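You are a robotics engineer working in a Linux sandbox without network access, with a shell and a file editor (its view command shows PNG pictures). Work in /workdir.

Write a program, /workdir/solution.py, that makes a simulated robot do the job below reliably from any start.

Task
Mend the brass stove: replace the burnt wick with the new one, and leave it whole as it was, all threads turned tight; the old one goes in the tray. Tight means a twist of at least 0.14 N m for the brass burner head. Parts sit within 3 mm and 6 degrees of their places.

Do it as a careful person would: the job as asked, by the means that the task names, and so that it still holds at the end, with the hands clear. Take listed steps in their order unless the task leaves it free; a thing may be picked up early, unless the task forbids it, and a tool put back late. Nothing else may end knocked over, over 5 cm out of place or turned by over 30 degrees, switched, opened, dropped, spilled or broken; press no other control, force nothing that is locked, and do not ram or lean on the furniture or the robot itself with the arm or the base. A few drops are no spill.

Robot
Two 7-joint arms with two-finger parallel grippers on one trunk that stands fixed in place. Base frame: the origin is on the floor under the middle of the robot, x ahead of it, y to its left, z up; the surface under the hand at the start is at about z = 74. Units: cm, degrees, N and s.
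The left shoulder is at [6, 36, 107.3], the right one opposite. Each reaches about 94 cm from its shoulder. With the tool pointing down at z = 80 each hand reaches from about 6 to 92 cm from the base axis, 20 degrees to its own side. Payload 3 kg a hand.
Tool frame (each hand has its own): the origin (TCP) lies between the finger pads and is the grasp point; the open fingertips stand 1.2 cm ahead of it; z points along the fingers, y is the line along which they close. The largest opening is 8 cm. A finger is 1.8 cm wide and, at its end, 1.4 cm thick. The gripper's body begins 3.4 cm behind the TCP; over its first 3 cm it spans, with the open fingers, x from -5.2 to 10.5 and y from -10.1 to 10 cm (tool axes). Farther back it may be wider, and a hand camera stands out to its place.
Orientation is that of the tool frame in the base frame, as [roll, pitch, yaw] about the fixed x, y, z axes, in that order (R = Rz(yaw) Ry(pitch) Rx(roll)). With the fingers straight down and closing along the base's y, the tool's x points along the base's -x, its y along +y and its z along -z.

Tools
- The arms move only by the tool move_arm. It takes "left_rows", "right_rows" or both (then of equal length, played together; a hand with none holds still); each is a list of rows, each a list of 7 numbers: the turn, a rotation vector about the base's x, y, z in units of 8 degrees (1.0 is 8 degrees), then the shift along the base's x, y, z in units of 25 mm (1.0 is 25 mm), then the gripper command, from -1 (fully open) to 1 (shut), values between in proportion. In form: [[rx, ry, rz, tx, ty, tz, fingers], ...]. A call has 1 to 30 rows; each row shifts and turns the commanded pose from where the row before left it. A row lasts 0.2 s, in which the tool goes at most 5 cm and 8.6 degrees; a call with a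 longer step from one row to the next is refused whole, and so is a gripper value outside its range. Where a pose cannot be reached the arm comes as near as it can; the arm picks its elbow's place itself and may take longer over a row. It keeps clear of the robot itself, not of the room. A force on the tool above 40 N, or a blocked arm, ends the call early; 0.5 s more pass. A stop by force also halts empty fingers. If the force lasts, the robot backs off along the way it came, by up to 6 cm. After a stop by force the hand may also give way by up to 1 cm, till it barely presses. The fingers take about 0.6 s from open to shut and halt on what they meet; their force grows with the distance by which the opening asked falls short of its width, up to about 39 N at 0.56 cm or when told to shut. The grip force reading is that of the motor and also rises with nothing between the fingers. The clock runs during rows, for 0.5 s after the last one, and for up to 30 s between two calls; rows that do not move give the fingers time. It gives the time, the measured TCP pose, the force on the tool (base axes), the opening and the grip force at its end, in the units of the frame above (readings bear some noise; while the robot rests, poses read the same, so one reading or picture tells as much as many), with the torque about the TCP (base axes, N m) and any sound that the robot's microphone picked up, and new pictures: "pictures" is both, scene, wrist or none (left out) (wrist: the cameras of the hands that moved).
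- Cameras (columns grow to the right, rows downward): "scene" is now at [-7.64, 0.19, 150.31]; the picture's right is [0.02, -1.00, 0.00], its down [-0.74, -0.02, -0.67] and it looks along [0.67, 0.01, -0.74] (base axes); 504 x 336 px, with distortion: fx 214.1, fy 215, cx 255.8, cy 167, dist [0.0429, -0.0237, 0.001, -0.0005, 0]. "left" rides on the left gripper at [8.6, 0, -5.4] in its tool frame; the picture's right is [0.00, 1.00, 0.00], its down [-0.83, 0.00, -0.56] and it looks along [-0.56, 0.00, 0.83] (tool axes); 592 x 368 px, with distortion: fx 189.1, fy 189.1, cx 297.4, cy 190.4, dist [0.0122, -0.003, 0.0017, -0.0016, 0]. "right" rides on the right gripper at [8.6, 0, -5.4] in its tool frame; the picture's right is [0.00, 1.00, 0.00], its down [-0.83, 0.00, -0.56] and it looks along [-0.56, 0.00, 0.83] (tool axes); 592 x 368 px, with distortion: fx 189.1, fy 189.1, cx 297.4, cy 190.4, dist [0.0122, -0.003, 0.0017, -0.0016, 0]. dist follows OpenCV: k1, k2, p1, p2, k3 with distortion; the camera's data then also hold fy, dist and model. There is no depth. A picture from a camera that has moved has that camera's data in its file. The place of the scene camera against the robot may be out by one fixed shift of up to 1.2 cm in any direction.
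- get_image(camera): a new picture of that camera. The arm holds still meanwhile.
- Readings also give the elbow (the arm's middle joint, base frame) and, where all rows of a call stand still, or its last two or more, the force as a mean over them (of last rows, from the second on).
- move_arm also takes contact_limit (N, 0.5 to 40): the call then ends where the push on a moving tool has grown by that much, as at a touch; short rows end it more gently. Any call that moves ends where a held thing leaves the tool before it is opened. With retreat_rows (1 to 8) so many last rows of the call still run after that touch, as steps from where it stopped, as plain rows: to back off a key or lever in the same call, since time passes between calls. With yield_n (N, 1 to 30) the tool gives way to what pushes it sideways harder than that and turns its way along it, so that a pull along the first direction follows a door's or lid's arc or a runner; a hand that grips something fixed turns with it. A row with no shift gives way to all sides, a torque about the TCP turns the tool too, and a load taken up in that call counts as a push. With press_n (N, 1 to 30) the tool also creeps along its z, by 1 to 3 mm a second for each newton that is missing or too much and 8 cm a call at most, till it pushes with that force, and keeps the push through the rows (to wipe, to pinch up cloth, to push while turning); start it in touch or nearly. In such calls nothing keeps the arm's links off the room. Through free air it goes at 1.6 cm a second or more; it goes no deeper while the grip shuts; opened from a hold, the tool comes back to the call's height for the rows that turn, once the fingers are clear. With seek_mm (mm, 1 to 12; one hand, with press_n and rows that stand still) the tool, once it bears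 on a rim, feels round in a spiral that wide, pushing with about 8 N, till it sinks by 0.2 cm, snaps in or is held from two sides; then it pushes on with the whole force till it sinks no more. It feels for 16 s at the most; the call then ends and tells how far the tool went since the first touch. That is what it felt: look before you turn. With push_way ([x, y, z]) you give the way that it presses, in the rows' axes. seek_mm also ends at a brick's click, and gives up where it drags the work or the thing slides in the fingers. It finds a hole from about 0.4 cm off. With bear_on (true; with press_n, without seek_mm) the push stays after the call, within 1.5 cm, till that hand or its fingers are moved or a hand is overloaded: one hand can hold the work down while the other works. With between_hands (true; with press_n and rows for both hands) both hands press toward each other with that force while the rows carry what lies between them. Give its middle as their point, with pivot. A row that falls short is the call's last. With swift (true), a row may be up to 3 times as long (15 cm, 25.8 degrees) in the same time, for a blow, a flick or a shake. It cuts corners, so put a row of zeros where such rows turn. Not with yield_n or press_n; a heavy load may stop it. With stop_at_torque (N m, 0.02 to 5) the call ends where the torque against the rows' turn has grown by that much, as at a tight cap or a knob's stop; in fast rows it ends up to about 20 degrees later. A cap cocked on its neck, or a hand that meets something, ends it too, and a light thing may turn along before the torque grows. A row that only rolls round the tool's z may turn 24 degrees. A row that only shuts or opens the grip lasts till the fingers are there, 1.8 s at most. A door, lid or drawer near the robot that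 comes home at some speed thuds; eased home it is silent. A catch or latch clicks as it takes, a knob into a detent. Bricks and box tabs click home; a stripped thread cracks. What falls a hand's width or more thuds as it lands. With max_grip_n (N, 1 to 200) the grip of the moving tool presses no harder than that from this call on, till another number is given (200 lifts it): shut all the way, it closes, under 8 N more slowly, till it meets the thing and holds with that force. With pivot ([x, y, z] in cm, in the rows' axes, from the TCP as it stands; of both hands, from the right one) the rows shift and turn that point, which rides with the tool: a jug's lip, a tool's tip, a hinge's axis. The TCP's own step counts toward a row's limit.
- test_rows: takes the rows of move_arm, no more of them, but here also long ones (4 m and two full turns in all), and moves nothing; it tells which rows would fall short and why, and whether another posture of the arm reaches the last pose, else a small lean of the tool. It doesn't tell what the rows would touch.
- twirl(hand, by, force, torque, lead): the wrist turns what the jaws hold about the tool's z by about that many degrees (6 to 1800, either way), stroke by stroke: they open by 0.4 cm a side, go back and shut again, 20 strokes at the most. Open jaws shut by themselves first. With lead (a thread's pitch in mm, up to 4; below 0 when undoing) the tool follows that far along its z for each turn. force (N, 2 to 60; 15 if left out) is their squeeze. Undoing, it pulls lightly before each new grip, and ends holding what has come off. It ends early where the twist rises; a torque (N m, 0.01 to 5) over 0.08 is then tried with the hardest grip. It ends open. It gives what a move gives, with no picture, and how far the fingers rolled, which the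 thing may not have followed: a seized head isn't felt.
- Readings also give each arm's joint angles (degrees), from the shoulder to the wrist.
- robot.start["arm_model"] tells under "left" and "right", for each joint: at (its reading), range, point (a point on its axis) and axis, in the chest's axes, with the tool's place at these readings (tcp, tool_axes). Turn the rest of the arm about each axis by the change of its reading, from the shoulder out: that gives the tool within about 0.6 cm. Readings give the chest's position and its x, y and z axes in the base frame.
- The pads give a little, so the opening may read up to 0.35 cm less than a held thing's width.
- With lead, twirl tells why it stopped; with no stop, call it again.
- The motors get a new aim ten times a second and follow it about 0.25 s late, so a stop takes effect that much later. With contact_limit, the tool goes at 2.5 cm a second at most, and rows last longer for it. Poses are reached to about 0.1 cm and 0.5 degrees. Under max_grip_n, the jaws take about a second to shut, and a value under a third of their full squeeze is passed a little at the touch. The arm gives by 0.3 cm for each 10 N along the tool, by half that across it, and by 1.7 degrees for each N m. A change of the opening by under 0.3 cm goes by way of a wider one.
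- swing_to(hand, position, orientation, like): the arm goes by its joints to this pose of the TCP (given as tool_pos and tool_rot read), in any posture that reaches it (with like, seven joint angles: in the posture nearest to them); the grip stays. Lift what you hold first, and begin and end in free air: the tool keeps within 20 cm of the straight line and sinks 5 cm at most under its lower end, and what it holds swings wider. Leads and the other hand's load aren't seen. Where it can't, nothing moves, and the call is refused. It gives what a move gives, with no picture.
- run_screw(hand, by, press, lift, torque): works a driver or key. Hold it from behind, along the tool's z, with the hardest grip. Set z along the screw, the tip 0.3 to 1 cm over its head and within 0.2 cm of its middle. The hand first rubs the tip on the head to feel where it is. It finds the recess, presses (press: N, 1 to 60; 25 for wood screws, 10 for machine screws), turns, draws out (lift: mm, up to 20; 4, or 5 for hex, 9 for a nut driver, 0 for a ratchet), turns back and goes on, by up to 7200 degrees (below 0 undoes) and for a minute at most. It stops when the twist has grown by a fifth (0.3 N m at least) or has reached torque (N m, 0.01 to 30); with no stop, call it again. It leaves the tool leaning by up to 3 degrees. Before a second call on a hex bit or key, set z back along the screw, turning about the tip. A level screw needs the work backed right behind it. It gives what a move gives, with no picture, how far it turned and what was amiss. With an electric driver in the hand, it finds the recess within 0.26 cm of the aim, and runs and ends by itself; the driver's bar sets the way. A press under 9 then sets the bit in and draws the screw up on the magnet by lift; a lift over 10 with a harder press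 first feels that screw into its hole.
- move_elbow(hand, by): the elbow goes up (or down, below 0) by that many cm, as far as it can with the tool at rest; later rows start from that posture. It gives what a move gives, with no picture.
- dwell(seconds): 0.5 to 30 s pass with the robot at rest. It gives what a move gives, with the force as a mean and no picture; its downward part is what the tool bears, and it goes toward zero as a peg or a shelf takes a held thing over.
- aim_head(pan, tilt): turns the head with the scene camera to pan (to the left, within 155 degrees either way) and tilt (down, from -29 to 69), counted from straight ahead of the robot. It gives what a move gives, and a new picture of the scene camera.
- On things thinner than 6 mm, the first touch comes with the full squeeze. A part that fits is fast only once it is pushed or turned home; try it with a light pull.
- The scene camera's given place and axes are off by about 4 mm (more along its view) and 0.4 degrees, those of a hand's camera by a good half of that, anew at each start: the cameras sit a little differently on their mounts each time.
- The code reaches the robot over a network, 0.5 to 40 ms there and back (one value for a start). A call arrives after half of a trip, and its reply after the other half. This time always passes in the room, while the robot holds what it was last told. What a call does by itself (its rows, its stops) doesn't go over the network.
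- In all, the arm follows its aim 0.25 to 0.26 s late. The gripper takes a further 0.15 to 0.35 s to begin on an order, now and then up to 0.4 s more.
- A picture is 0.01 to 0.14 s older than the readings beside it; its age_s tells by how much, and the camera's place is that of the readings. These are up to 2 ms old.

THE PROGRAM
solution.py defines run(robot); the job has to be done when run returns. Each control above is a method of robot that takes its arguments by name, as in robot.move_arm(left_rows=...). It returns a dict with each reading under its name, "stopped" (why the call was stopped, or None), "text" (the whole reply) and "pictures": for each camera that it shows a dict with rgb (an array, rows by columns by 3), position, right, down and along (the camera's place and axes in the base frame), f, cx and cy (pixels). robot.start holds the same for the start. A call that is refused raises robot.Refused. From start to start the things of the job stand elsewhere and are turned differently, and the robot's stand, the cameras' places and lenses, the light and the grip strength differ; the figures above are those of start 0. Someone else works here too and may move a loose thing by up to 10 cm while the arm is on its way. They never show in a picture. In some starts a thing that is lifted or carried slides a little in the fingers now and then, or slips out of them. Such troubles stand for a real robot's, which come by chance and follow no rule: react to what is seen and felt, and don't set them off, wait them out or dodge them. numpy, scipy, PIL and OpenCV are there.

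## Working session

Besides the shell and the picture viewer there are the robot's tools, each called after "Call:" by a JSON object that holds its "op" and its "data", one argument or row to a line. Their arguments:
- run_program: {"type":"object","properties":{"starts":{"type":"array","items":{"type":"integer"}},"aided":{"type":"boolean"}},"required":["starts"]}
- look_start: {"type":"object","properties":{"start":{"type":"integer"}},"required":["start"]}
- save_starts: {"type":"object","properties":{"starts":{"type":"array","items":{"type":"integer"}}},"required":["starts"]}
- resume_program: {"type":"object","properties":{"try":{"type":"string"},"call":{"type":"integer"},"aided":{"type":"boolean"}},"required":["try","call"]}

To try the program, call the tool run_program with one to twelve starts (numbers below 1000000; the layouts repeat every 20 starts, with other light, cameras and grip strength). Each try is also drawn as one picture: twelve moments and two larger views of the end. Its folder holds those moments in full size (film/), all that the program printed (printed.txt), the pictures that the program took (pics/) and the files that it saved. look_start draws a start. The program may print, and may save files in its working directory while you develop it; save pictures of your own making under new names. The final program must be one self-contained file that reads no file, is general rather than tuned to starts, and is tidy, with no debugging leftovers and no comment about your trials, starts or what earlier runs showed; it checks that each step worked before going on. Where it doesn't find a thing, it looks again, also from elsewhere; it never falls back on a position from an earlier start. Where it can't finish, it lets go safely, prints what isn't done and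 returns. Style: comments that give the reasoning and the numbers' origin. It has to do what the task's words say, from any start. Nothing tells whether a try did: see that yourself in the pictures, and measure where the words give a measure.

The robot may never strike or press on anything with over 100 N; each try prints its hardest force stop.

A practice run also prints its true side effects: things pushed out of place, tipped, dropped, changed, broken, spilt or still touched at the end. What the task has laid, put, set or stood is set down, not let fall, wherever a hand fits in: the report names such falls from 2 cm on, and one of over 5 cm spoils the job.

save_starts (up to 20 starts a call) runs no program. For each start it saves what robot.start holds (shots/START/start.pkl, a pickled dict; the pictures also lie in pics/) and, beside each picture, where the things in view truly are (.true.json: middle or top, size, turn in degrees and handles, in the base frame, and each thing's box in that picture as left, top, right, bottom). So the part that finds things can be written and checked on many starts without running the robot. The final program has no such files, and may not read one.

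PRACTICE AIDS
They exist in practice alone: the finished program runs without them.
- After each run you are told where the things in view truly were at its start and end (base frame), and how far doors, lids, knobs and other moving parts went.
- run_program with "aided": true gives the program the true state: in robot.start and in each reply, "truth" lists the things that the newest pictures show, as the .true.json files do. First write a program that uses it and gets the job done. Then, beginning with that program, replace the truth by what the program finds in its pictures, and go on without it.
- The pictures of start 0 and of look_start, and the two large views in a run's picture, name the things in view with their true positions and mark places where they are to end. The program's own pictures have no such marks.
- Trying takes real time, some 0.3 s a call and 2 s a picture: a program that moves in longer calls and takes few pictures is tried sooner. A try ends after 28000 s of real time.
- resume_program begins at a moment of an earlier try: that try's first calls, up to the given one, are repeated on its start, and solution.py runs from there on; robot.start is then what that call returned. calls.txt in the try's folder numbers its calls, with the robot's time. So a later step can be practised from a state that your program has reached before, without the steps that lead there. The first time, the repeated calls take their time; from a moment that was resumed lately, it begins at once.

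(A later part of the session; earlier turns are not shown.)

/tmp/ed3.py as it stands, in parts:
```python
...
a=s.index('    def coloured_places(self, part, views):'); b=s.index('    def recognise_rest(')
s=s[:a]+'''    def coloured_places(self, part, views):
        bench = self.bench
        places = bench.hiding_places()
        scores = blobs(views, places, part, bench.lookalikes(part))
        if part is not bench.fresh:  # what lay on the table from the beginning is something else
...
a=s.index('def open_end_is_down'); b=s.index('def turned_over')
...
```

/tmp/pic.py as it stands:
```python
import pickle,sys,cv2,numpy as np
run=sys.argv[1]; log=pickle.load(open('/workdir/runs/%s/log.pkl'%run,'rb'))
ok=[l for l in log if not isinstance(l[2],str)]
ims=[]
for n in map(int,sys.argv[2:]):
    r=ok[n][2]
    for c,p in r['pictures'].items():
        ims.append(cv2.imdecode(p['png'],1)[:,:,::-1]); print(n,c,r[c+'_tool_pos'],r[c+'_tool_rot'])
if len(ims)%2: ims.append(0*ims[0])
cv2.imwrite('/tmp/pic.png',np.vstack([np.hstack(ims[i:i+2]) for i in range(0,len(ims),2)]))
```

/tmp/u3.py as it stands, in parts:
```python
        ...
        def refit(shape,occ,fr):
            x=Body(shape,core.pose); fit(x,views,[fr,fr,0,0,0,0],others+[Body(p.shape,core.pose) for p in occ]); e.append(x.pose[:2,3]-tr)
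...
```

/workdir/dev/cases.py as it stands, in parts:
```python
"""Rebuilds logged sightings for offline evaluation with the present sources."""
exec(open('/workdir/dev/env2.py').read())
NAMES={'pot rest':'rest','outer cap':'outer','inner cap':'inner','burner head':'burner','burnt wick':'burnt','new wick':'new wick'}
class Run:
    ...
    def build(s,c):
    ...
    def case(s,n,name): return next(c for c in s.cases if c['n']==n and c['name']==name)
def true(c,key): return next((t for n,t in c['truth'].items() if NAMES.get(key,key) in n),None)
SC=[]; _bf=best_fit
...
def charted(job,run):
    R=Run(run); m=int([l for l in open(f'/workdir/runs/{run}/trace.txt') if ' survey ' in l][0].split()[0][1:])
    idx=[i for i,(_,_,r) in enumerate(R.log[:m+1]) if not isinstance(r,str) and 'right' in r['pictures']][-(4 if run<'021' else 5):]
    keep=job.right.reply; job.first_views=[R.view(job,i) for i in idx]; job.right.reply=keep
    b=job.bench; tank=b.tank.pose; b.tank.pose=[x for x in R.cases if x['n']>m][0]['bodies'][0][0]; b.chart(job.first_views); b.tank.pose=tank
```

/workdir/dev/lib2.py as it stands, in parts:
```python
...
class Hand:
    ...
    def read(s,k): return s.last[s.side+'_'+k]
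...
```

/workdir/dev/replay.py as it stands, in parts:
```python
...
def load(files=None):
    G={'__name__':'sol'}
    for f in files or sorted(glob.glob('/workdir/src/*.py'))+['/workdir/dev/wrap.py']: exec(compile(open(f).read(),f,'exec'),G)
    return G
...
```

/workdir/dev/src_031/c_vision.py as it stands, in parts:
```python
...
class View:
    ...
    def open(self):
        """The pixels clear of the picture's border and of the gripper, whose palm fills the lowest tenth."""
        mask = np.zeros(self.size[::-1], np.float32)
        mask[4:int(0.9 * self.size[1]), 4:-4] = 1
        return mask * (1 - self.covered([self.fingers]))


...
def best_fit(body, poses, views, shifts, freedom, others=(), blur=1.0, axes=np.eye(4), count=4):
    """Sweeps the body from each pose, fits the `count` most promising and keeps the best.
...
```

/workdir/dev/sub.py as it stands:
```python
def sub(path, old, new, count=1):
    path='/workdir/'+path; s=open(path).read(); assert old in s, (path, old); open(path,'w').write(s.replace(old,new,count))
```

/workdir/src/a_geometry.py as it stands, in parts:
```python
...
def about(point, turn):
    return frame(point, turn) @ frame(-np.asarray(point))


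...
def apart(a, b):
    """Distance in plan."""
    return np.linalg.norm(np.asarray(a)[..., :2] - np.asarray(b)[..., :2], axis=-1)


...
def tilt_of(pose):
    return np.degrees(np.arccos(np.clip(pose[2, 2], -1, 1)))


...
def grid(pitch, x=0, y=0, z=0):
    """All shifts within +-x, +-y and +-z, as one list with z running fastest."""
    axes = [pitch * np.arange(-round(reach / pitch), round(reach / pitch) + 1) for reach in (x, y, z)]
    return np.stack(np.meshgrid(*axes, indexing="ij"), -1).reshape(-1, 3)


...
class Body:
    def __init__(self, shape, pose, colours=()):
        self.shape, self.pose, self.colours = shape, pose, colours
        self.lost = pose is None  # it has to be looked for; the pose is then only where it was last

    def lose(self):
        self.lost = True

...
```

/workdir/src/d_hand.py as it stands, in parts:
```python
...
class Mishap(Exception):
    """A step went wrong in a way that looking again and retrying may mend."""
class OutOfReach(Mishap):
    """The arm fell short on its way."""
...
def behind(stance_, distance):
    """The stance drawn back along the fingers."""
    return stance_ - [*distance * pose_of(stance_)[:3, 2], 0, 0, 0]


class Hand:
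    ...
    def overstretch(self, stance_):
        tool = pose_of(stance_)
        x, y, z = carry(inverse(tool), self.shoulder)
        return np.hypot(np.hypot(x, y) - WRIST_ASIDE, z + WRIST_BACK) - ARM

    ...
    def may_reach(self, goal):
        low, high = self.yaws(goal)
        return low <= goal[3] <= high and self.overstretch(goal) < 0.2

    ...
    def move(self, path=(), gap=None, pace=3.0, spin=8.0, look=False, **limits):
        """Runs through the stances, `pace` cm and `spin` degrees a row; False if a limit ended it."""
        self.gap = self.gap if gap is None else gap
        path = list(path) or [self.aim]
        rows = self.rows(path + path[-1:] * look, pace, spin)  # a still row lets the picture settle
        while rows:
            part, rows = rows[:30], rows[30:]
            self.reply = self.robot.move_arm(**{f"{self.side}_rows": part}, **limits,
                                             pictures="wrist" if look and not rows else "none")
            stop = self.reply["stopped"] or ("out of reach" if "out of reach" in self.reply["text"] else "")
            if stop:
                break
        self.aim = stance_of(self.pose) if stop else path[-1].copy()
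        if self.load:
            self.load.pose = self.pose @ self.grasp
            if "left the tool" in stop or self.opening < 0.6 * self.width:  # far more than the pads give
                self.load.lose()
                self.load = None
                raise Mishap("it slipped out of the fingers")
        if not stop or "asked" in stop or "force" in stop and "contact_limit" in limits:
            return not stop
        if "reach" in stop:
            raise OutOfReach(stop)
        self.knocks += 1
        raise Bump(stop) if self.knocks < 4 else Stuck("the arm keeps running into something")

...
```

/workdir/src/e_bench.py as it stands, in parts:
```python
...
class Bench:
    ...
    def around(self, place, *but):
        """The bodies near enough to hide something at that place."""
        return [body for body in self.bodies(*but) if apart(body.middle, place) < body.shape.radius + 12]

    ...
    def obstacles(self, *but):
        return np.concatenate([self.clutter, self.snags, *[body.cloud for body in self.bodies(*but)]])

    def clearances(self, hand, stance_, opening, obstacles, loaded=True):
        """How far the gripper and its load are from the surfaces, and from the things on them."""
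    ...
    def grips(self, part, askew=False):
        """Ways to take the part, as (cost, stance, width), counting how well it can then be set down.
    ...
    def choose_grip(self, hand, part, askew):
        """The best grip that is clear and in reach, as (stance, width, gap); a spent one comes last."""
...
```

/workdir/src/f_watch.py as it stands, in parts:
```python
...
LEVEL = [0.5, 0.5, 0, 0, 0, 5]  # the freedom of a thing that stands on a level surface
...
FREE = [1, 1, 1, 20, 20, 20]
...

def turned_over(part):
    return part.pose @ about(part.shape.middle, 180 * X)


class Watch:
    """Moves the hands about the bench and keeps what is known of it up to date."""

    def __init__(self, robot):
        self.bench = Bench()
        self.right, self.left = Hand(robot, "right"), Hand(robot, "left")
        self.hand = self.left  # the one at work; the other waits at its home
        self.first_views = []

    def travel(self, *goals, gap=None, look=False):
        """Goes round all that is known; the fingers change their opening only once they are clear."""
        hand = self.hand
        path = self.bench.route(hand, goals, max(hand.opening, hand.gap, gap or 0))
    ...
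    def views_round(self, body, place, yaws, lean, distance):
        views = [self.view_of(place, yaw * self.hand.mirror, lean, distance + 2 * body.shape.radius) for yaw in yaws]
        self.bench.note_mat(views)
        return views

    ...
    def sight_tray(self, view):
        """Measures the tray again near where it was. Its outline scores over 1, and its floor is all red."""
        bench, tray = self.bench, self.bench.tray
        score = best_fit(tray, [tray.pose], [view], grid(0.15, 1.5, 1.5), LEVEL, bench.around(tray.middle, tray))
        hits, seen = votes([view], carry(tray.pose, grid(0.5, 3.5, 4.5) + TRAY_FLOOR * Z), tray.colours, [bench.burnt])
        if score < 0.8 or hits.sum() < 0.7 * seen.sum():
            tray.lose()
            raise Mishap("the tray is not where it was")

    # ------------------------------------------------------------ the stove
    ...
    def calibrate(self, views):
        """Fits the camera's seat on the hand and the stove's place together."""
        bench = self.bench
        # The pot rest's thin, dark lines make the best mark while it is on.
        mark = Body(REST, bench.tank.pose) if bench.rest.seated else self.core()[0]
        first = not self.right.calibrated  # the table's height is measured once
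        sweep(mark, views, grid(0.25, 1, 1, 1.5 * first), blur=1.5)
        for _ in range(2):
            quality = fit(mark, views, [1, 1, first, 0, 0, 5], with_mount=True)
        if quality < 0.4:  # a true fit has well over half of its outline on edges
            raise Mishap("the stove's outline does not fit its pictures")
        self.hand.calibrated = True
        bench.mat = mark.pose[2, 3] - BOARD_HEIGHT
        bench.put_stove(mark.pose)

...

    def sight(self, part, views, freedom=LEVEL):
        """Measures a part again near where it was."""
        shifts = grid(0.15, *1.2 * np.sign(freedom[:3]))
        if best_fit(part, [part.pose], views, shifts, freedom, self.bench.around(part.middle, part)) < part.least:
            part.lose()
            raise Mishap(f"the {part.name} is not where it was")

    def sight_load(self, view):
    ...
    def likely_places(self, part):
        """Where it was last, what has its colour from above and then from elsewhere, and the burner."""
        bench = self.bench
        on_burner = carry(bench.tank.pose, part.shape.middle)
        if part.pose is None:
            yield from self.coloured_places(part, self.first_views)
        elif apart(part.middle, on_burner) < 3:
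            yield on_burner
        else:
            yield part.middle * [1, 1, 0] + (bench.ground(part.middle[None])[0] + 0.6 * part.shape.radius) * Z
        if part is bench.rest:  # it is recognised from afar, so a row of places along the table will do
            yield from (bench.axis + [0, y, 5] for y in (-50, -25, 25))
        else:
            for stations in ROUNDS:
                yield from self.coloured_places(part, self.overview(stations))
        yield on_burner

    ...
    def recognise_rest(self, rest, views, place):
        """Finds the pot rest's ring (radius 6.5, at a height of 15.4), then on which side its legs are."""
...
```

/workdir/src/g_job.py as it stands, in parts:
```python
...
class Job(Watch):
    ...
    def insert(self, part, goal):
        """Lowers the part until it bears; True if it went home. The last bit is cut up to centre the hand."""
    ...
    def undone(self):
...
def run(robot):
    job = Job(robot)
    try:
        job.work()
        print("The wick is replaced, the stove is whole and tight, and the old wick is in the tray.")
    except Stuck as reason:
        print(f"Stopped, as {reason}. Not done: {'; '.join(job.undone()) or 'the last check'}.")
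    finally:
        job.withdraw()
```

View /tmp/pic.png

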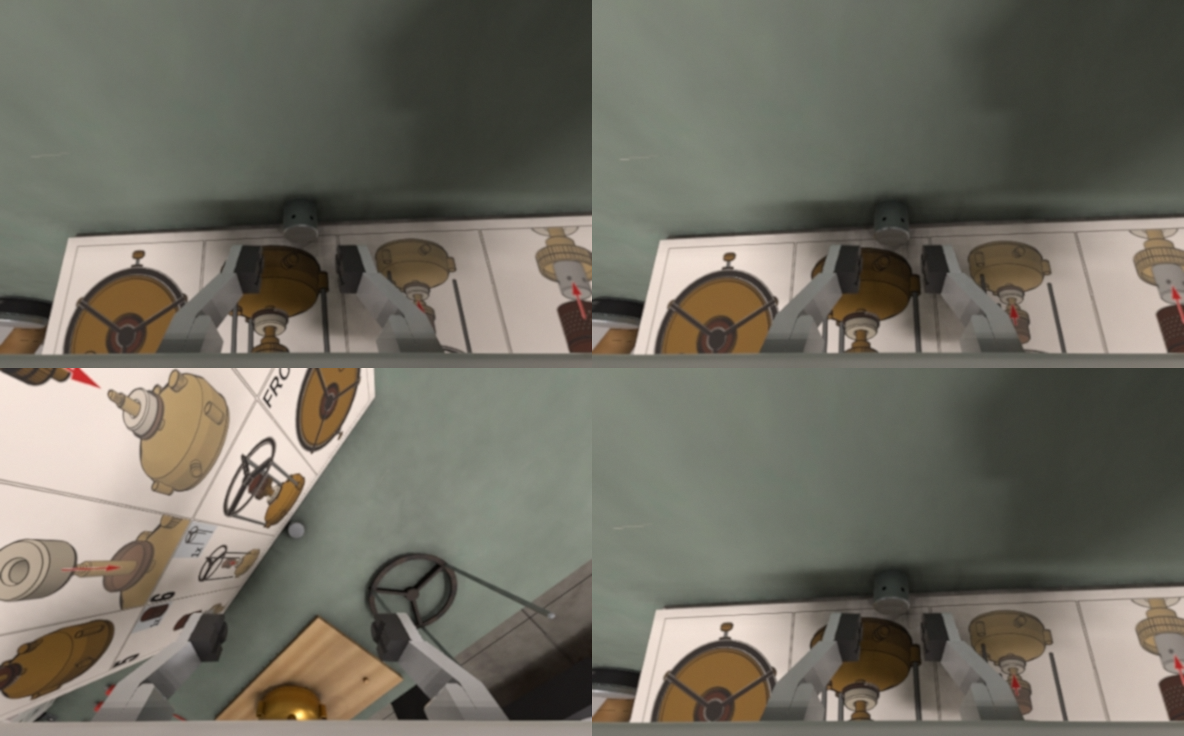

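```bash
cd /workdir && cat > /tmp/e2.py <<'E'
import sys; sys.path.insert(0,'/workdir/dev')
from sub import sub
A,B,C,D,E,F,G=['src/'+n for n in 'a_geometry.py b_shapes.py c_vision.py d_hand.py e_bench.py f_watch.py g_job.py'.split()]
sub(A,'''the pose is then only where it was last
''','''the pose is then only where it was last
        self.missed_at = None  # where the last look failed to show it
''')
sub(F,'''def turned_over(part):
    return part.pose @ about(part.shape.middle, 180 * X)
''','''def turned_over(part):
    return part.pose @ about(part.shape.middle, 180 * X)


def note_look(body, name, before, seen):
    """A thing that a look misses has to be searched for, unless a search has just found it at the
    very place where the last look missed it: then it is only hard to see from there, as in a shadow.
    """
    missed_at, body.missed_at = body.missed_at, None
    if not seen:
        body.pose = before
        if missed_at is None or apart(missed_at, body.middle) > 0.5:
            body.missed_at = body.middle
            body.lose()
            raise Mishap(f"the {name} is not where it was")
''')
sub(F,'''        bench, tray = self.bench, self.bench.tray
        score = best_fit(tray, [tray.pose], [view],''','''        bench, tray, before = self.bench, self.bench.tray, self.bench.tray.pose
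        score = best_fit(tray, [before], [view],''')
sub(F,'''        if score < 0.8 or hits.sum() < 0.7 * seen.sum():
            tray.lose()
            raise Mishap("the tray is not where it was")
''','''        note_look(tray, "tray", before, score > 0.8 and hits.sum() > 0.7 * seen.sum())
''')
sub(F,'''        shifts = grid(0.15, *1.2 * np.sign(freedom[:3]))
        if best_fit(part, [part.pose], views, shifts, freedom, self.bench.around(part.middle, part)) < part.least:
            part.lose()
            raise Mishap(f"the {part.name} is not where it was")
''','''        before, shifts = part.pose, grid(0.15, *1.2 * np.sign(freedom[:3]))
        score = best_fit(part, [before], views, shifts, freedom, self.bench.around(part.middle, part))
        note_look(part, part.name, before, score > part.least)
''')
sub(F,'''a true fit has well over half of its outline on edges''','''a true fit has about 0.7 of its outline on edges''')
E
python /tmp/e2.py; grep -n "self.sight(" src/*.py
```

```text
src/f_watch.py:243:                self.sight(part, views + self.views_round(part, part.middle, (-30, 50, 130), -15, 12), FREE)
src/g_job.py:69:        self.sight(part, [view], RISING if threaded else LEVEL)
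src/g_job.py:129:            self.sight(part, [hand.view()])
src/g_job.py:172:        self.sight(bench.burnt, views)
src/g_job.py:213:        self.sight(part, views, FREE)
```

```bash
cd /workdir && cat > /tmp/e3.py <<'E'
import sys; sys.path.insert(0,'/workdir/dev')
from sub import sub
A,B,C,D,E,F,G=['src/'+n for n in 'a_geometry.py b_shapes.py c_vision.py d_hand.py e_bench.py f_watch.py g_job.py'.split()]
sub(F,'''    def sight(self, part, views, freedom=LEVEL):
        """Measures a part again near where it was."""
        before, shifts = part.pose, grid(0.15, *1.2 * np.sign(freedom[:3]))
        score = best_fit(part, [before], views, shifts, freedom, self.bench.around(part.middle, part))
        note_look(part, part.name, before, score > part.least)
''','''    def refit(self, part, views, freedom):
        """Measures a part again within 1.2 cm of where it was; True if it is seen there."""
        shifts = grid(0.15, *1.2 * np.sign(freedom[:3]))
        return best_fit(part, [part.pose], views, shifts, freedom, self.bench.around(part.middle, part)) > part.least

    def sight(self, part, views, freedom=LEVEL):
        before = part.pose
        note_look(part, part.name, before, self.refit(part, views, freedom))
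''')
sub(F,'''                self.sight(part, views + self.views_round(part, part.middle, (-30, 50, 130), -15, 12), FREE)
''','''                views += self.views_round(part, part.middle, (-30, 50, 130), -15, 12)
                score *= self.refit(part, views, FREE)
''')
E
python /tmp/e3.py; ./mk.sh dev x5.py
```

```text
1976 solution.py
```

Call:
{"op": "run_program", "data": {
  "starts": [39,70,71,72,73,74,75,76],
  "aided": true
}}

```text
start 39: the program ran to its end; ended at 458 s after 158 calls; force stops 0; side effects: none; picture: runs/032_start39/film.png
truly, at the start (base frame, cm): new wick middle [67.7, -14.0, 75.8], turned -11.0 degrees; drilled outer cap middle [65.5, -2.0, 87.9], turned -90.0 degrees; three legged pot rest middle [65.6, -2.0, 84.6], turned -90.0 degrees; brass burner head middle [65.5, -2.0, 86.2], turned -90.0 degrees; burnt wick middle [65.5, -2.0, 82.6], turned -90.0 degrees; scrap tray top [60.7, 24.2, 74.4], turned -83.0 degrees; tray middle [60.7, 24.2, 75.3], turned -83.0 degrees; brass stove tank middle [64.7, -2.0, 80.1], turned -90.0 degrees; brass stove project board middle [64.5, -4.0, 75.0], turned -90.0 degrees
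truly, at the end (base frame, cm): new wick middle [67.7, -14.0, 75.8], turned -11.0 degrees; drilled outer cap middle [65.5, -2.0, 87.9], turned -90.0 degrees; three legged pot rest middle [83.9, -10.8, 80.7], turned 21.0 degrees; brass burner head middle [65.5, -2.0, 86.2], turned -90.0 degrees; burnt wick middle [65.5, -2.0, 82.6], turned -90.0 degrees; scrap tray top [60.7, 24.2, 74.4], turned -83.0 degrees
(injected: pot rest)
Trying to take off the pot rest: it slipped out of the fingers
Stopped, as the pot rest is not to be found within reach. Not done: the pot rest is not on the stove; the new wick is not on the stove; the burnt wick is not in the tray.
time 457.8 calls 158

start 70: the program ran to its end; ended at 981 s after 446 calls; force stops 0; side effects: none; picture: runs/032_start70/film.png
truly, at the start (base frame, cm): new wick middle [64.0, -21.7, 75.8], turned 99.0 degrees; drilled outer cap middle [65.5, -7.0, 87.9], turned -90.0 degrees; three legged pot rest middle [65.6, -7.0, 84.6], turned -90.0 degrees; brass burner head middle [65.5, -7.0, 86.2], turned -90.0 degrees; burnt wick middle [65.5, -7.0, 82.6], turned -90.0 degrees; scrap tray top [60.4, 18.7, 74.4], turned -73.0 degrees; tray middle [60.4, 18.7, 75.3], turned -73.0 degrees; grey lead middle [83.4, 30.0, 74.2]; red lead middle [83.4, 16.0, 74.3]; brass stove tank middle [64.7, -7.0, 80.1], turned -90.0 degrees; brass stove project board middle [64.5, -9.0, 75.0], turned -90.0 degrees; yellow lead middle [83.3, 44.0, 74.3]
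truly, at the end (base frame, cm): new wick middle [66.7, -6.7, 82.6], turned 25.0 degrees; small inner cap middle [66.7, -6.6, 87.5], turned 75.0 degrees; drilled outer cap middle [66.7, -6.7, 87.9], turned 101.0 degrees; three legged pot rest middle [66.7, -6.6, 84.6], turned -86.0 degrees; brass burner head middle [66.6, -6.6, 86.2], turned 168.0 degrees; burnt wick middle [60.2, 18.7, 75.0], turned -69.0 degrees; scrap tray top [60.4, 18.7, 74.4], turned -73.0 degrees
(injected: pot rest)
Trying to take off the pot rest: it slipped out of the fingers
(injected: outer cap)
Trying to take off the outer cap: it slipped out of the fingers
Trying to put on the new wick: the pot rest had to be moved first
Trying to put on the new wick: the new wick is not where it was
The wick is replaced, the stove is whole and tight, and the old wick is in the tray.
time 981.0 calls 446

start 71: the program ran to its end; ended at 762 s after 342 calls; force stops 0; side effects: none; picture: runs/032_start71/film.png
truly, at the start (base frame, cm): new wick middle [58.2, -25.8, 75.8], turned 82.0 degrees; drilled outer cap middle [55.5, -12.0, 87.9], turned -90.0 degrees; three legged pot rest middle [55.6, -12.0, 84.6], turned -90.0 degrees; brass burner head middle [55.5, -12.0, 86.2], turned -90.0 degrees; burnt wick middle [55.5, -12.0, 82.6], turned -90.0 degrees; scrap tray top [54.2, 15.6, 74.4], turned -82.0 degrees; tray middle [54.2, 15.6, 75.3], turned -82.0 degrees; brass stove tank middle [54.7, -12.0, 80.1], turned -90.0 degrees; red lead middle [73.4, 11.0, 74.3]; brass stove project board middle [54.5, -14.0, 75.0], turned -90.0 degrees
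truly, at the end (base frame, cm): new wick middle [55.9, -11.4, 82.6], turned 25.0 degrees; drilled outer cap middle [55.9, -11.5, 87.9], turned -75.0 degrees; three legged pot rest middle [56.0, -11.4, 84.6], turned -84.0 degrees; brass burner head middle [55.9, -11.4, 86.2], turned 48.0 degrees; burnt wick middle [54.2, 15.6, 75.0], turned -78.0 degrees; scrap tray top [54.3, 15.7, 74.4], turned -82.0 degrees
(injected: pot rest)
Trying to take off the pot rest: it slipped out of the fingers
(injected: outer cap)
Trying to take off the outer cap: it slipped out of the fingers
The wick is replaced, the stove is whole and tight, and the old wick is in the tray.
time 762.1 calls 342

start 72: the program ran to its end; ended at 869 s after 387 calls; force stops 0; side effects: none; picture: runs/032_start72/film.png
truly, at the start (base frame, cm): new wick middle [46.3, -27.5, 74.6], turned -71.0 degrees; drilled outer cap middle [60.5, -12.0, 87.9], turned -90.0 degrees; three legged pot rest middle [60.6, -12.0, 84.6], turned -90.0 degrees; brass burner head middle [60.5, -12.0, 86.2], turned -90.0 degrees; burnt wick middle [60.5, -12.0, 82.6], turned -90.0 degrees; scrap tray top [58.1, 15.2, 74.4], turned -104.0 degrees; tray middle [58.1, 15.2, 75.3], turned -104.0 degrees; brass stove tank middle [59.7, -12.0, 80.1], turned -90.0 degrees; red lead middle [78.4, 11.0, 74.3]; brass stove project board middle [59.5, -14.0, 75.0], turned -90.0 degrees; grey lead middle [78.4, 25.0, 74.2]
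truly, at the end (base frame, cm): new wick middle [61.3, -11.1, 82.6], turned -67.0 degrees; drilled outer cap middle [61.3, -11.1, 87.9], turned -90.0 degrees; three legged pot rest middle [61.4, -11.2, 84.6], turned -83.0 degrees; brass burner head middle [61.3, -11.2, 86.2], turned -7.0 degrees; burnt wick middle [58.0, 15.3, 75.0], turned -103.0 degrees; scrap tray top [58.2, 15.3, 74.4], turned -104.0 degrees
(injected: inner cap)
Trying to take off the inner cap: it slipped out of the fingers
(injected: pot rest)
Trying to put on the pot rest: it slipped out of the fingers
The wick is replaced, the stove is whole and tight, and the old wick is in the tray.
time 868.5 calls 387

start 73: the program ran to its end; ended at 995 s after 452 calls; force stops 0; side effects: none; picture: runs/032_start73/film.png
truly, at the start (base frame, cm): new wick middle [54.3, -20.8, 74.6], turned 123.0 degrees; drilled outer cap middle [60.5, 3.0, 87.9], turned -90.0 degrees; three legged pot rest middle [60.6, 3.0, 84.6], turned -90.0 degrees; brass burner head middle [60.5, 3.0, 86.2], turned -90.0 degrees; burnt wick middle [60.5, 3.0, 82.6], turned -90.0 degrees; scrap tray top [59.9, 29.9, 74.4], turned -108.0 degrees; tray middle [59.9, 29.9, 75.3], turned -108.0 degrees; brass stove tank middle [59.7, 3.0, 80.1], turned -90.0 degrees; red lead middle [78.4, 26.0, 74.3]; grey lead middle [78.4, 40.0, 74.2]; brass stove project board middle [59.5, 1.0, 75.0], turned -90.0 degrees; brass stove leaflet middle [94.8, -30.1, 87.3], turned -79.0 degrees
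truly, at the end (base frame, cm): new wick middle [61.0, 3.5, 82.6], turned 125.0 degrees; drilled outer cap middle [61.0, 3.6, 87.9], turned -90.0 degrees; three legged pot rest middle [61.1, 3.5, 84.6], turned -85.0 degrees; brass burner head middle [61.0, 3.5, 86.2], turned -13.0 degrees; burnt wick middle [59.7, 30.1, 75.0], turned -105.0 degrees; scrap tray top [60.0, 29.9, 74.4], turned -108.0 degrees; tray middle [60.0, 29.9, 75.3], turned -108.0 degrees
(injected: inner cap)
Trying to take off the inner cap: it slipped out of the fingers
(injected: inner cap)
Trying to put on the inner cap: it slipped out of the fingers
The wick is replaced, the stove is whole and tight, and the old wick is in the tray.
time 995.0 calls 452

start 74: the program ran to its end; ended at 835 s after 373 calls; force stops 0; side effects: none; picture: runs/032_start74/film.png
truly, at the start (base frame, cm): new wick middle [43.1, -24.1, 75.6], turned -37.0 degrees; drilled outer cap middle [55.5, -12.0, 87.9], turned -90.0 degrees; three legged pot rest middle [55.6, -12.0, 84.6], turned -90.0 degrees; brass burner head middle [55.5, -12.0, 86.2], turned -90.0 degrees; burnt wick middle [55.5, -12.0, 82.6], turned -90.0 degrees; scrap tray top [49.9, 13.1, 74.4], turned -57.0 degrees; tray middle [49.9, 13.1, 75.3], turned -57.0 degrees; brass stove tank middle [54.7, -12.0, 80.1], turned -90.0 degrees; brass stove project board middle [54.5, -14.0, 75.0], turned -90.0 degrees
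truly, at the end (base frame, cm): new wick middle [55.9, -11.3, 82.6], turned 158.0 degrees; drilled outer cap middle [55.8, -11.5, 87.9], turned -90.0 degrees; three legged pot rest middle [55.9, -11.4, 84.6], turned -87.0 degrees; brass burner head middle [55.9, -11.4, 86.2], turned 168.0 degrees; burnt wick middle [49.8, 13.0, 75.0], turned -57.0 degrees; scrap tray top [49.9, 13.1, 74.4], turned -57.0 degrees
(injected: pot rest)
Trying to take off the pot rest: it slipped out of the fingers
(injected: burner head)
Trying to put on the burner head: it slipped out of the fingers
Trying to put on the burner head: the burner head is not where it was
Trying to put on the outer cap: it is not seen to sit in its place
The wick is replaced, the stove is whole and tight, and the old wick is in the tray.
time 834.9 calls 373

start 75: the program ran to its end; ended at 952 s after 454 calls; force stops 0; side effects: none; picture: runs/032_start75/film.png
truly, at the start (base frame, cm): new wick middle [46.9, -19.1, 75.8], turned 50.0 degrees; drilled outer cap middle [55.5, -7.0, 87.9], turned -90.0 degrees; three legged pot rest middle [55.6, -7.0, 84.6], turned -90.0 degrees; brass burner head middle [55.5, -7.0, 86.2], turned -90.0 degrees; burnt wick middle [55.5, -7.0, 82.6], turned -90.0 degrees; scrap tray top [47.4, 16.2, 74.4], turned -95.0 degrees; brass stove tank middle [54.7, -7.0, 80.1], turned -90.0 degrees; brass stove project board middle [54.5, -9.0, 75.0], turned -90.0 degrees; tray middle [47.4, 16.2, 75.3], turned -95.0 degrees; red lead middle [73.4, 16.0, 74.3]; brass stove leaflet middle [86.2, -20.5, 87.3], turned -87.0 degrees
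truly, at the end (base frame, cm): new wick middle [55.7, -5.7, 82.6], turned 36.0 degrees; drilled outer cap middle [55.7, -5.8, 87.9], turned -93.0 degrees; three legged pot rest middle [55.8, -5.8, 84.6], turned -84.0 degrees; brass burner head middle [55.8, -5.8, 86.2], turned -17.0 degrees; burnt wick middle [47.4, 16.3, 75.0], turned -77.0 degrees; scrap tray top [47.4, 16.3, 74.4], turned -95.0 degrees
(injected: inner cap)
Trying to take off the inner cap: it slipped out of the fingers
(injected: inner cap)
Trying to put on the inner cap: it slipped out of the fingers
Trying to put on the inner cap: the inner cap is not where it was
The wick is replaced, the stove is whole and tight, and the old wick is in the tray.
time 951.8 calls 454

start 76: the program ran to its end; ended at 949 s after 407 calls; force stops 0; side effects: none; picture: runs/032_start76/film.png
truly, at the start (base frame, cm): new wick middle [48.8, -18.9, 75.8], turned 99.0 degrees; drilled outer cap middle [60.5, -2.0, 87.9], turned -90.0 degrees; three legged pot rest middle [60.6, -2.0, 84.6], turned -90.0 degrees; brass burner head middle [60.5, -2.0, 86.2], turned -90.0 degrees; burnt wick middle [60.5, -2.0, 82.6], turned -90.0 degrees; scrap tray top [60.9, 23.3, 74.4], turned -85.0 degrees; tray middle [60.9, 23.3, 75.3], turned -85.0 degrees; brass stove tank middle [59.7, -2.0, 80.1], turned -90.0 degrees; brass stove project board middle [59.5, -4.0, 75.0], turned -90.0 degrees
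truly, at the end (base frame, cm): new wick middle [60.9, -1.6, 82.6], turned 103.0 degrees; drilled outer cap middle [60.9, -1.6, 87.9], turned -89.0 degrees; three legged pot rest middle [60.9, -1.5, 84.6], turned 34.0 degrees; brass burner head middle [61.0, -1.6, 86.2], turned 32.0 degrees; burnt wick middle [60.8, 23.3, 75.0], turned -84.0 degrees; scrap tray top [60.9, 23.3, 74.4], turned -85.0 degrees
(injected: pot rest)
Trying to take off the pot rest: it slipped out of the fingers
Trying to put on the pot rest: the pot rest is not where it was
The wick is replaced, the stove is whole and tight, and the old wick is in the tray.
time 948.8 calls 407
```

```bash
cd /workdir && cut -c1-220 runs/032_start39/trace.txt | sed -n 5,40p; python /tmp/pic.py 032_start39 2>&1 | head -0; python - <<'E'
import pickle
log=[l for l in pickle.load(open('/workdir/runs/032_start39/log.pkl','rb')) if not isinstance(l[2],str)]
print([i for i,l in enumerate(log) if l[2]['pictures']])
E
```

```text
#33 t82 search ======== new wick [2.1, 2.09] 8.1s
#35 t95 sight_stove [65.48 -2.01 75.19] yaw -0.0 ERR [-0.05 -0.01] -0.0 [1.04] 0.6s
#35 t95 sight pot rest [65.5  -1.99 84.57] ERR [-0.1   0.01 -0.03] tilt 0.0/0 [1.54] 0.3s
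#38 t100 grip pot rest at [67.68 -2.06 91.06 -0.2   0.1  -0.  ] F[-0.9  1.2 -0.5] T[ 0.    0.02 -0.03] op 0.45 [1.04, 1.54] 1.0s
#42 t104 INJECTED DROP pot rest [63.02, -10.41, 95.23]
#42 t104 take_off ['pot rest'] RAISED Mishap it slipped out of the fingers [1.04, 1.54]
#49 t114 recognise_rest pot rest near [ 60.83 -10.42  81.11] False  [0.48] 7.9s
#55 t134 recognise_rest pot rest near [ 65.48 -52.01  80.19] False  [0.69] 5.9s
#61 t153 recognise_rest pot rest near [ 65.48 -27.01  80.19] False  [0.37] 6.9s
#78 t187 calibrate [65.5  -2.02 75.19] yaw 0.0 ERR [-0.03 -0.02] 0.0 mount [ 0.1   0.11 -0.39] [-0.14  0.24 -0.13] [0.56, 0.56] 3.8s
#78 t187 sight_stove [65.5  -1.99 75.19] yaw 0.0 ERR [-0.03  0.01] 0.0 [1.17] 9.4s
#84 t209 recognise_rest pot rest near [65.48 22.99 80.19] False  [0.36] 7.8s
#91 t233 recognise_rest pot rest near [65.48 -2.01 84.57] False  [0.59] 7.5s
#97 t252 recognise_rest pot rest near [ 60.83 -10.42  81.11] False  [0.8] 7.3s
#103 t272 recognise_rest pot rest near [ 65.5  -51.99  80.19] False  [0.69] 7.2s
#109 t291 recognise_rest pot rest near [ 65.5  -26.99  80.19] False  [0.34] 6.6s
#116 t312 recognise_rest pot rest near [65.5  23.01 80.19] False  [0.21] 7.9s
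#125 t342 recognise_rest pot rest near [65.5  -1.99 84.57] False  [0.8] 7.8s
#131 t362 recognise_rest pot rest near [ 60.83 -10.42  81.11] False  [0.14] 7.3s
#137 t382 recognise_rest pot rest near [ 65.5  -51.99  80.19] False  [0.81] 6.7s
#143 t400 recognise_rest pot rest near [ 65.5  -26.99  80.19] False  [0.4] 6.3s
#150 t421 recognise_rest pot rest near [65.5  23.01 80.19] False  [0.2] 8.1s
#157 t445 recognise_rest pot rest near [65.5  -1.99 84.57] False  [0.6] 8.0s
#157 t445 search ['pot rest'] RAISED Stuck the pot rest is not to be found within reach [0.4, 0.2, 0.6]
[0, 3, 5, 7, 9, 11, 13, 15, 17, 19, 21, 23, 25, 27, 29, 31, 33, 35, 45, 47, 49, 51, 53, 55, 57, 59, 61, 64, 66, 68, 70, 72, 74, 76, 78, 80, 82, 84, 87, 89, 91, 93, 95, 97, 99, 101, 103, 105, 107, 109, 112, 114, 116, 121, 123, 125, 127, 129, 131, 133, 135, 137, 139, 141, 143, 146, 148, 150, 153, 155, 157]
```

```bash
cd /workdir && python /tmp/pic.py 032_start39 45 47 49 93 95 97
```

```text
45 right [57.71, -8.47, 103.62] [180.0, -14.9, 150.2]
47 right [58.51, -13.14, 103.63] [179.8, -14.9, -129.9]
49 right [62.99, -13.14, 103.68] [179.8, -14.9, -50.0]
93 right [57.74, -9.11, 103.86] [179.9, -15.0, 149.8]
95 right [58.56, -13.57, 103.92] [179.9, -15.0, -130.1]
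97 right [63.06, -13.55, 103.82] [179.8, -15.0, -50.4]
```

View /tmp/pic.png

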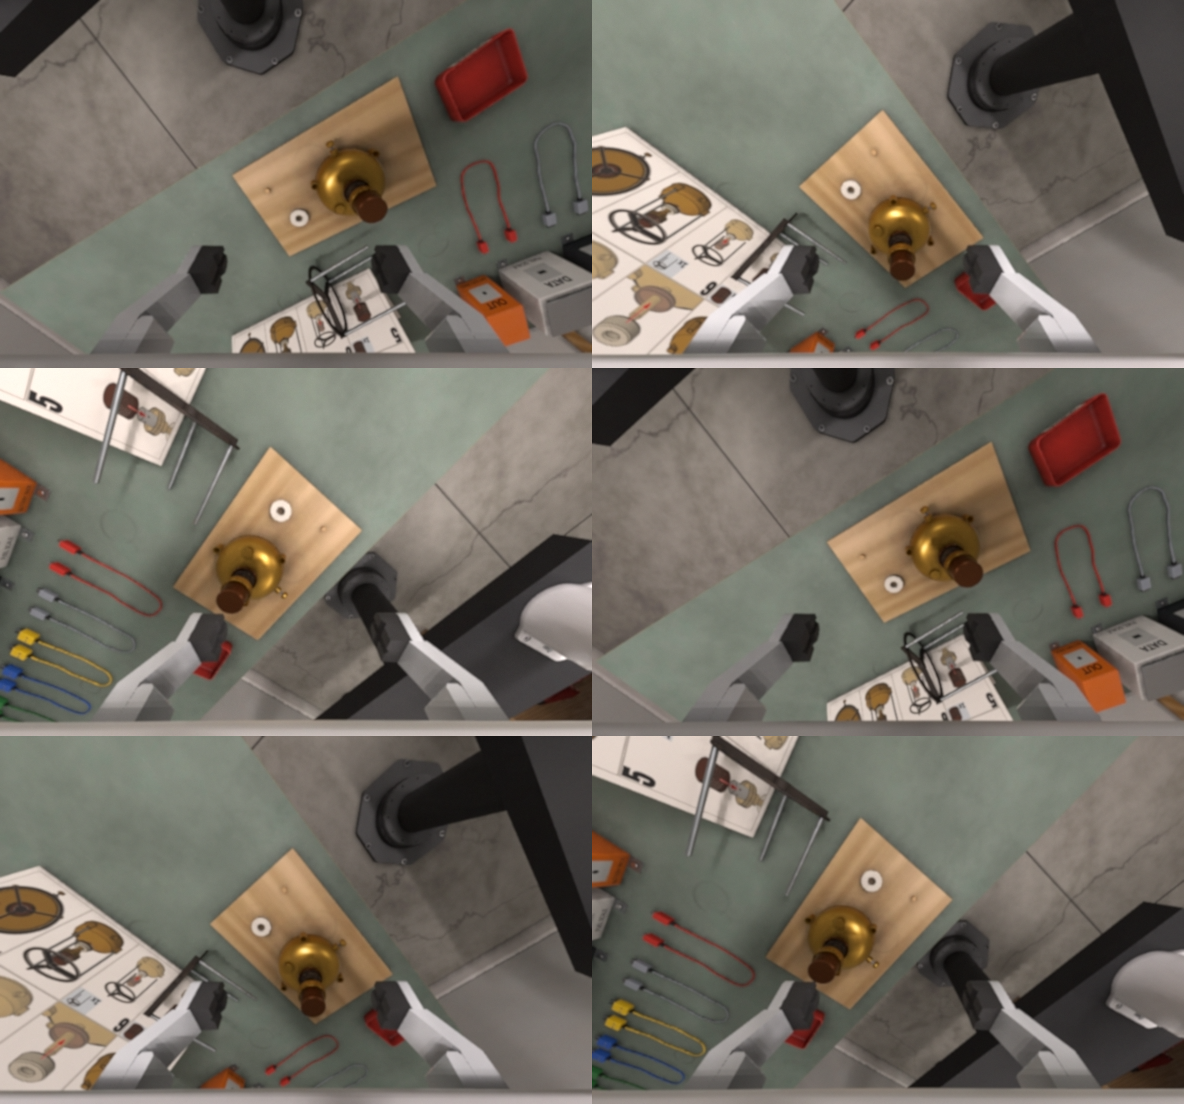

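```bash
cd /workdir && cat dev/cases.py
```

```text
"""Rebuilds logged sightings for offline evaluation with the present sources."""
exec(open('/workdir/dev/env2.py').read())
NAMES={'pot rest':'rest','outer cap':'outer','inner cap':'inner','burner head':'burner','burnt wick':'burnt','new wick':'new wick'}
class Run:
    def __init__(s,run):
        s.run=run; s.log=pickle.load(open(f'/workdir/runs/{run}/log.pkl','rb')); s.cases=pickle.load(open(f'/workdir/runs/{run}/cases.pkl','rb')); s.start=s.log[0][2]
    def view(s,job,i,side='right'):
        h=getattr(job,side); r=s.log[i][2]; h.reply=r; p=dict(r['pictures'][side]); p['rgb']=cv2.imdecode(p['png'],1); return View(p,h)
    def build(s,c):
        job=Job(s); b=job.bench; b.mat=c['mat']; b.tight=c['tight']; P={p.name:p for p in b.parts}
        for x,(pose,lost,seated) in zip((b.tank,b.board,b.tray,*b.parts),c['bodies']):
            x.pose,x.lost=pose,lost
            if seated is not None: x.seated=seated
        for side,d in c['hands'].items():
            h=getattr(job,side); h.mount,h.mat_tint,h.grasp,h.load=d['mount'],d['mat_tint'],d['grasp'],P.get(d['load'])
        job.hand=getattr(job,c['side'])
        def dec(x):
            if x[0]=='view': return s.view(job,x[1],x[2])
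            if x[0]=='views': return [dec(v) for v in x[1]]
            return P[x[1]] if x[0]=='part' else x[1]
        return job,[dec(x) for x in c['args']]
    def case(s,n,name): return next(c for c in s.cases if c['n']==n and c['name']==name)
def true(c,key): return next((t for n,t in c['truth'].items() if NAMES.get(key,key) in n),None)
SC=[]; _bf=best_fit
def best_fit(*a,**k):
    s=_bf(*a,**k); SC.append(round(float(s),2)); return s
def crop(view,bodies,at,half=60,sc=3,others=()):
    c=view.project(np.array(at,float)).astype(int); c=np.clip(c,half,view.size-half)
    return draw(view,bodies,(c[0]-half,c[1]-half,c[0]+half,c[1]+half),sc=sc,others=others)
def charted(job,run):
    R=Run(run); m=int([l for l in open(f'/workdir/runs/{run}/trace.txt') if ' survey ' in l][0].split()[0][1:])
    idx=[i for i,(_,_,r) in enumerate(R.log[:m+1]) if not isinstance(r,str) and 'right' in r['pictures']][-(4 if run<'021' else 5):]
    keep=job.right.reply; job.first_views=[R.view(job,i) for i in idx]; job.right.reply=keep
    b=job.bench; tank=b.tank.pose; b.tank.pose=[x for x in R.cases if x['n']>m][0]['bodies'][0][0]; b.chart(job.first_views); b.tank.pose=tank
```

```bash
cd /workdir && cat > /tmp/t1.py <<'E'
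exec(open('/workdir/dev/cases.py').read())
R=Run('032_start39')
for n in (49,97,131):
    c=R.case(n,'recognise_rest'); job,(rest,views,place)=R.build(c)
    for p in ([83.5,-14,80],[83.5,-40,80]):
        s=job.recognise_rest(rest,views,np.array(p)); print(n,p,s,SC[-1],rest.middle,tilt_of(rest.pose),true(c,'rest'))
        if s: keep=rest.pose
charted(job,'032_start39')
rest.pose=keep; rest.seated=False; rest.lost=False
for h in (job.right,job.left):
    h.reaches=h.may_reach
    print(h.side,job.bench.choose_grip(h,rest,False))
E
OMP_NUM_THREADS=1 python /tmp/t1.py
```

```text
49 [83.5, -14, 80] 1.2828617845505073 1.28 [ 83.83 -10.73  80.83] 87.17712901896138 {'name': 'three legged pot rest', 'centre': [83.9, -10.8, 80.7], 'size': [14.0, 13.9, 14.0], 'yaw': 21.0, 'tilt': 88, 'foot_top_z': [72.5, 88.9]}
49 [83.5, -40, 80] 0 0.19 [ 83.83 -10.73  80.83] 87.17712901896138 {'name': 'three legged pot rest', 'centre': [83.9, -10.8, 80.7], 'size': [14.0, 13.9, 14.0], 'yaw': 21.0, 'tilt': 88, 'foot_top_z': [72.5, 88.9]}
97 [83.5, -14, 80] 1.2748117853919987 1.27 [ 83.83 -10.74  80.83] 87.17367928868418 {'name': 'three legged pot rest', 'centre': [83.9, -10.8, 80.7], 'size': [14.0, 13.9, 14.0], 'yaw': 21.0, 'tilt': 88, 'foot_top_z': [72.5, 88.9]}
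97 [83.5, -40, 80] 0 0.12 [ 83.83 -10.74  80.83] 87.17367928868418 {'name': 'three legged pot rest', 'centre': [83.9, -10.8, 80.7], 'size': [14.0, 13.9, 14.0], 'yaw': 21.0, 'tilt': 88, 'foot_top_z': [72.5, 88.9]}
131 [83.5, -14, 80] 1.2755668043265702 1.28 [ 83.93 -10.76  80.7 ] 86.97856371211037 {'name': 'three legged pot rest', 'centre': [83.9, -10.8, 80.7], 'size': [14.0, 13.9, 14.0], 'yaw': 21.0, 'tilt': 88, 'foot_top_z': [72.5, 88.9]}
131 [83.5, -40, 80] 0 0.2 [ 83.93 -10.76  80.7 ] 86.97856371211037 {'name': 'three legged pot rest', 'centre': [83.9, -10.8, 80.7], 'size': [14.0, 13.9, 14.0], 'yaw': 21.0, 'tilt': 88, 'foot_top_z': [72.5, 88.9]}
right None
left None
```

```bash
cd /workdir && cat >> /tmp/t1.py <<'E'
b=job.bench; obs=b.obstacles(rest)
for cost,goal,w in sorted(b.grips(rest),key=lambda x:x[0]):
    print(round(cost),goal,[(h.may_reach(goal),round(h.overstretch(goal),1)) for h in (job.right,job.left)],np.array([b.clearances(job.right,behind(goal,d),w+1.0,obs,False) for d in (0,2.5,4.5)]).ravel())
cl=b.clutter; print(cl[(np.abs(cl[:,1]+10)<2)&(cl[:,2]<76)])
print([t for t in R.log[49][2]['truth'] if 'leaflet' in t['name']])
E
OMP_NUM_THREADS=1 python /tmp/t1.py | tail -n +9
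```

```text
23 [ 88.22 -12.69  86.01  83.99  39.37 -22.06] [(np.False_, np.float64(16.9)), (np.False_, np.float64(33.0))] [ 4.71 -6.88  6.47 -7.37  7.88 -7.61]
24 [ 88.22 -12.69  86.01 -96.01 -39.37  22.06] [(np.False_, np.float64(16.9)), (np.False_, np.float64(33.0))] [ 5.32 -7.17  7.67 -7.51  9.56 -7.7 ]
28 [ 88.22 -12.69  86.01  89.31  38.41  -9.44] [(np.False_, np.float64(18.9)), (np.False_, np.float64(30.4))] [ 5.24 -7.3   7.54 -7.78  9.41 -7.56]
28 [ 88.22 -12.69  86.01 -90.69 -38.41   9.44] [(np.False_, np.float64(18.9)), (np.False_, np.float64(30.4))] [ 5.24 -7.32  7.54 -7.47  9.41 -7.4 ]
[[ 88.96 -11.01  74.99]
 [ 88.96 -10.01  74.99]
 [ 88.96  -9.01  74.99]
 [ 89.46  -8.01  74.99]]
[{'name': 'brass stove leaflet', 'centre': [99.1, -27.0, 87.3], 'size': [42.0, 19.3, 26.5], 'yaw': -87.0, 'tilt': 0, 'foot_top_z': [74.0, 100.5]}]
```

```bash
cd /workdir && cat > /tmp/e4.py <<'E'
import sys; sys.path.insert(0,'/workdir/dev')
from sub import sub
A,B,C,D,E,F,G=['src/'+n for n in 'a_geometry.py b_shapes.py c_vision.py d_hand.py e_bench.py f_watch.py g_job.py'.split()]
sub(F,'''        if part is bench.rest:  # it is recognised from afar, so a row of places along the table will do
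            yield from (bench.axis + [0, y, 5] for y in (-50, -25, 25))
''','''        if part is bench.rest:  # it is recognised from 14 cm off or more, so two rows along the table will do
            yield from (bench.axis + [x, y, 5] for x, y in ((0, -50), (0, -25), (18, -38), (18, -12), (18, 14), (0, 25)))
''')
sub(F,'''            yield from (bench.axis + [x, y, 5] for x, y in ((0, -50), (0, -25), (18, -38), (18, -12), (18, 14), (0, 25)))
''','''            for x, y in ((0, -50), (0, -25), (18, -38), (18, -12), (18, 14), (0, 25)):
                yield bench.axis + [x, y, 5]
''')
sub(D,'''        if "reach" in stop:
            raise OutOfReach(stop)
''','''        if "left the tool" in stop:
            raise Mishap("what had slipped was still hanging on the fingers")
        if "reach" in stop:
            raise OutOfReach(stop)
''')
sub(G,'''    except Stuck as reason:
        print(f"Stopped, as {reason}. Not done: {'; '.join(job.undone()) or 'the last check'}.")
''','''    except Exception as reason:  # Stuck, or anything unforeseen: either way the job ends in good order
        print(f"Stopped: {reason}. Not done: {'; '.join(job.undone()) or 'the last check'}.")
''')
E
python /tmp/e4.py; ./mk.sh; awk 'length>120{print FILENAME": "FNR": "$0}' solution.py; python -m pyflakes solution.py 2>&1 | head; grep -n -i "start\b\|trial\|earlier\|debug\|truth\|open(" solution.py | cut -c1-150; cp solution.py dev/cand_033.py
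```

```text
1847 solution.py
python3.13: No module named pyflakes
434:    def open(self):
563:    start, mount = inverse(pivot) @ body.pose, hand.mount
568:        body.pose = pivot @ frame(change[:3], change[3:6]) @ start
602:    trials = [Body(body.shape, pose, body.colours) for pose in poses]
603:    matches = [sweep(trial, views, shifts, others, blur) for trial in trials]
604:    trials = [trials[index] for index in np.argsort(matches)[::-1][:count]]
605:    scores = [fit(trial, views, freedom, others, axes) + sweep(trial, views, others=others) for trial in trials]
606:    body.pose = trials[np.argmax(scores)].pose
667:        self.robot, self.side, self.reply = robot, side, robot.start
1484:        trial, others = Body(REST, None, rest.colours), bench.around(ring[:3, 3], rest)
1485:        score = best_fit(trial, poses, views, grid(0.35, 0.7, 0.7, 0.7), FREE, others, blur=2)
1488:        rest.pose = trial.pose
1715:        start = goal
1717:            hand.move([above(start, goal[2] - 0.4 - start[2])], **TOUCH)
1718:            start = hand.aim
1763:        bench, hand, start = self.bench, self.hand, self.hand.aim
1764:        hand.move([above(start, 0.8)], pace=0.25, look=True)
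1769:            hand.move([start], pace=0.25)
```

```bash
cd /workdir && python - <<'E'
import ast,re,collections
src=open('solution.py').read(); t=ast.parse(src)
words=collections.Counter(re.findall(r'[A-Za-z_]\w*',re.sub(r'#.*','',src)))
defs=set()
for n in ast.walk(t):
    if isinstance(n,(ast.FunctionDef,ast.ClassDef)): defs.add(n.name)
    if isinstance(n,ast.Name) and isinstance(n.ctx,ast.Store): defs.add(n.id)
    if isinstance(n,ast.Attribute) and isinstance(n.ctx,ast.Store): defs.add(n.attr)
print([d for d in defs if words[d]<2])
for f in ast.walk(t):
    if isinstance(f,ast.FunctionDef):
        st={n.id for n in ast.walk(f) if isinstance(n,ast.Name) and isinstance(n.ctx,ast.Store)}|{a.arg for a in f.args.args}
        ld={n.id for n in ast.walk(f) if isinstance(n,ast.Name) and isinstance(n.ctx,ast.Load)}
        if st-ld-{'_','self'}: print(f.name,st-ld-{'_','self'})
E
```

```text
[]
```

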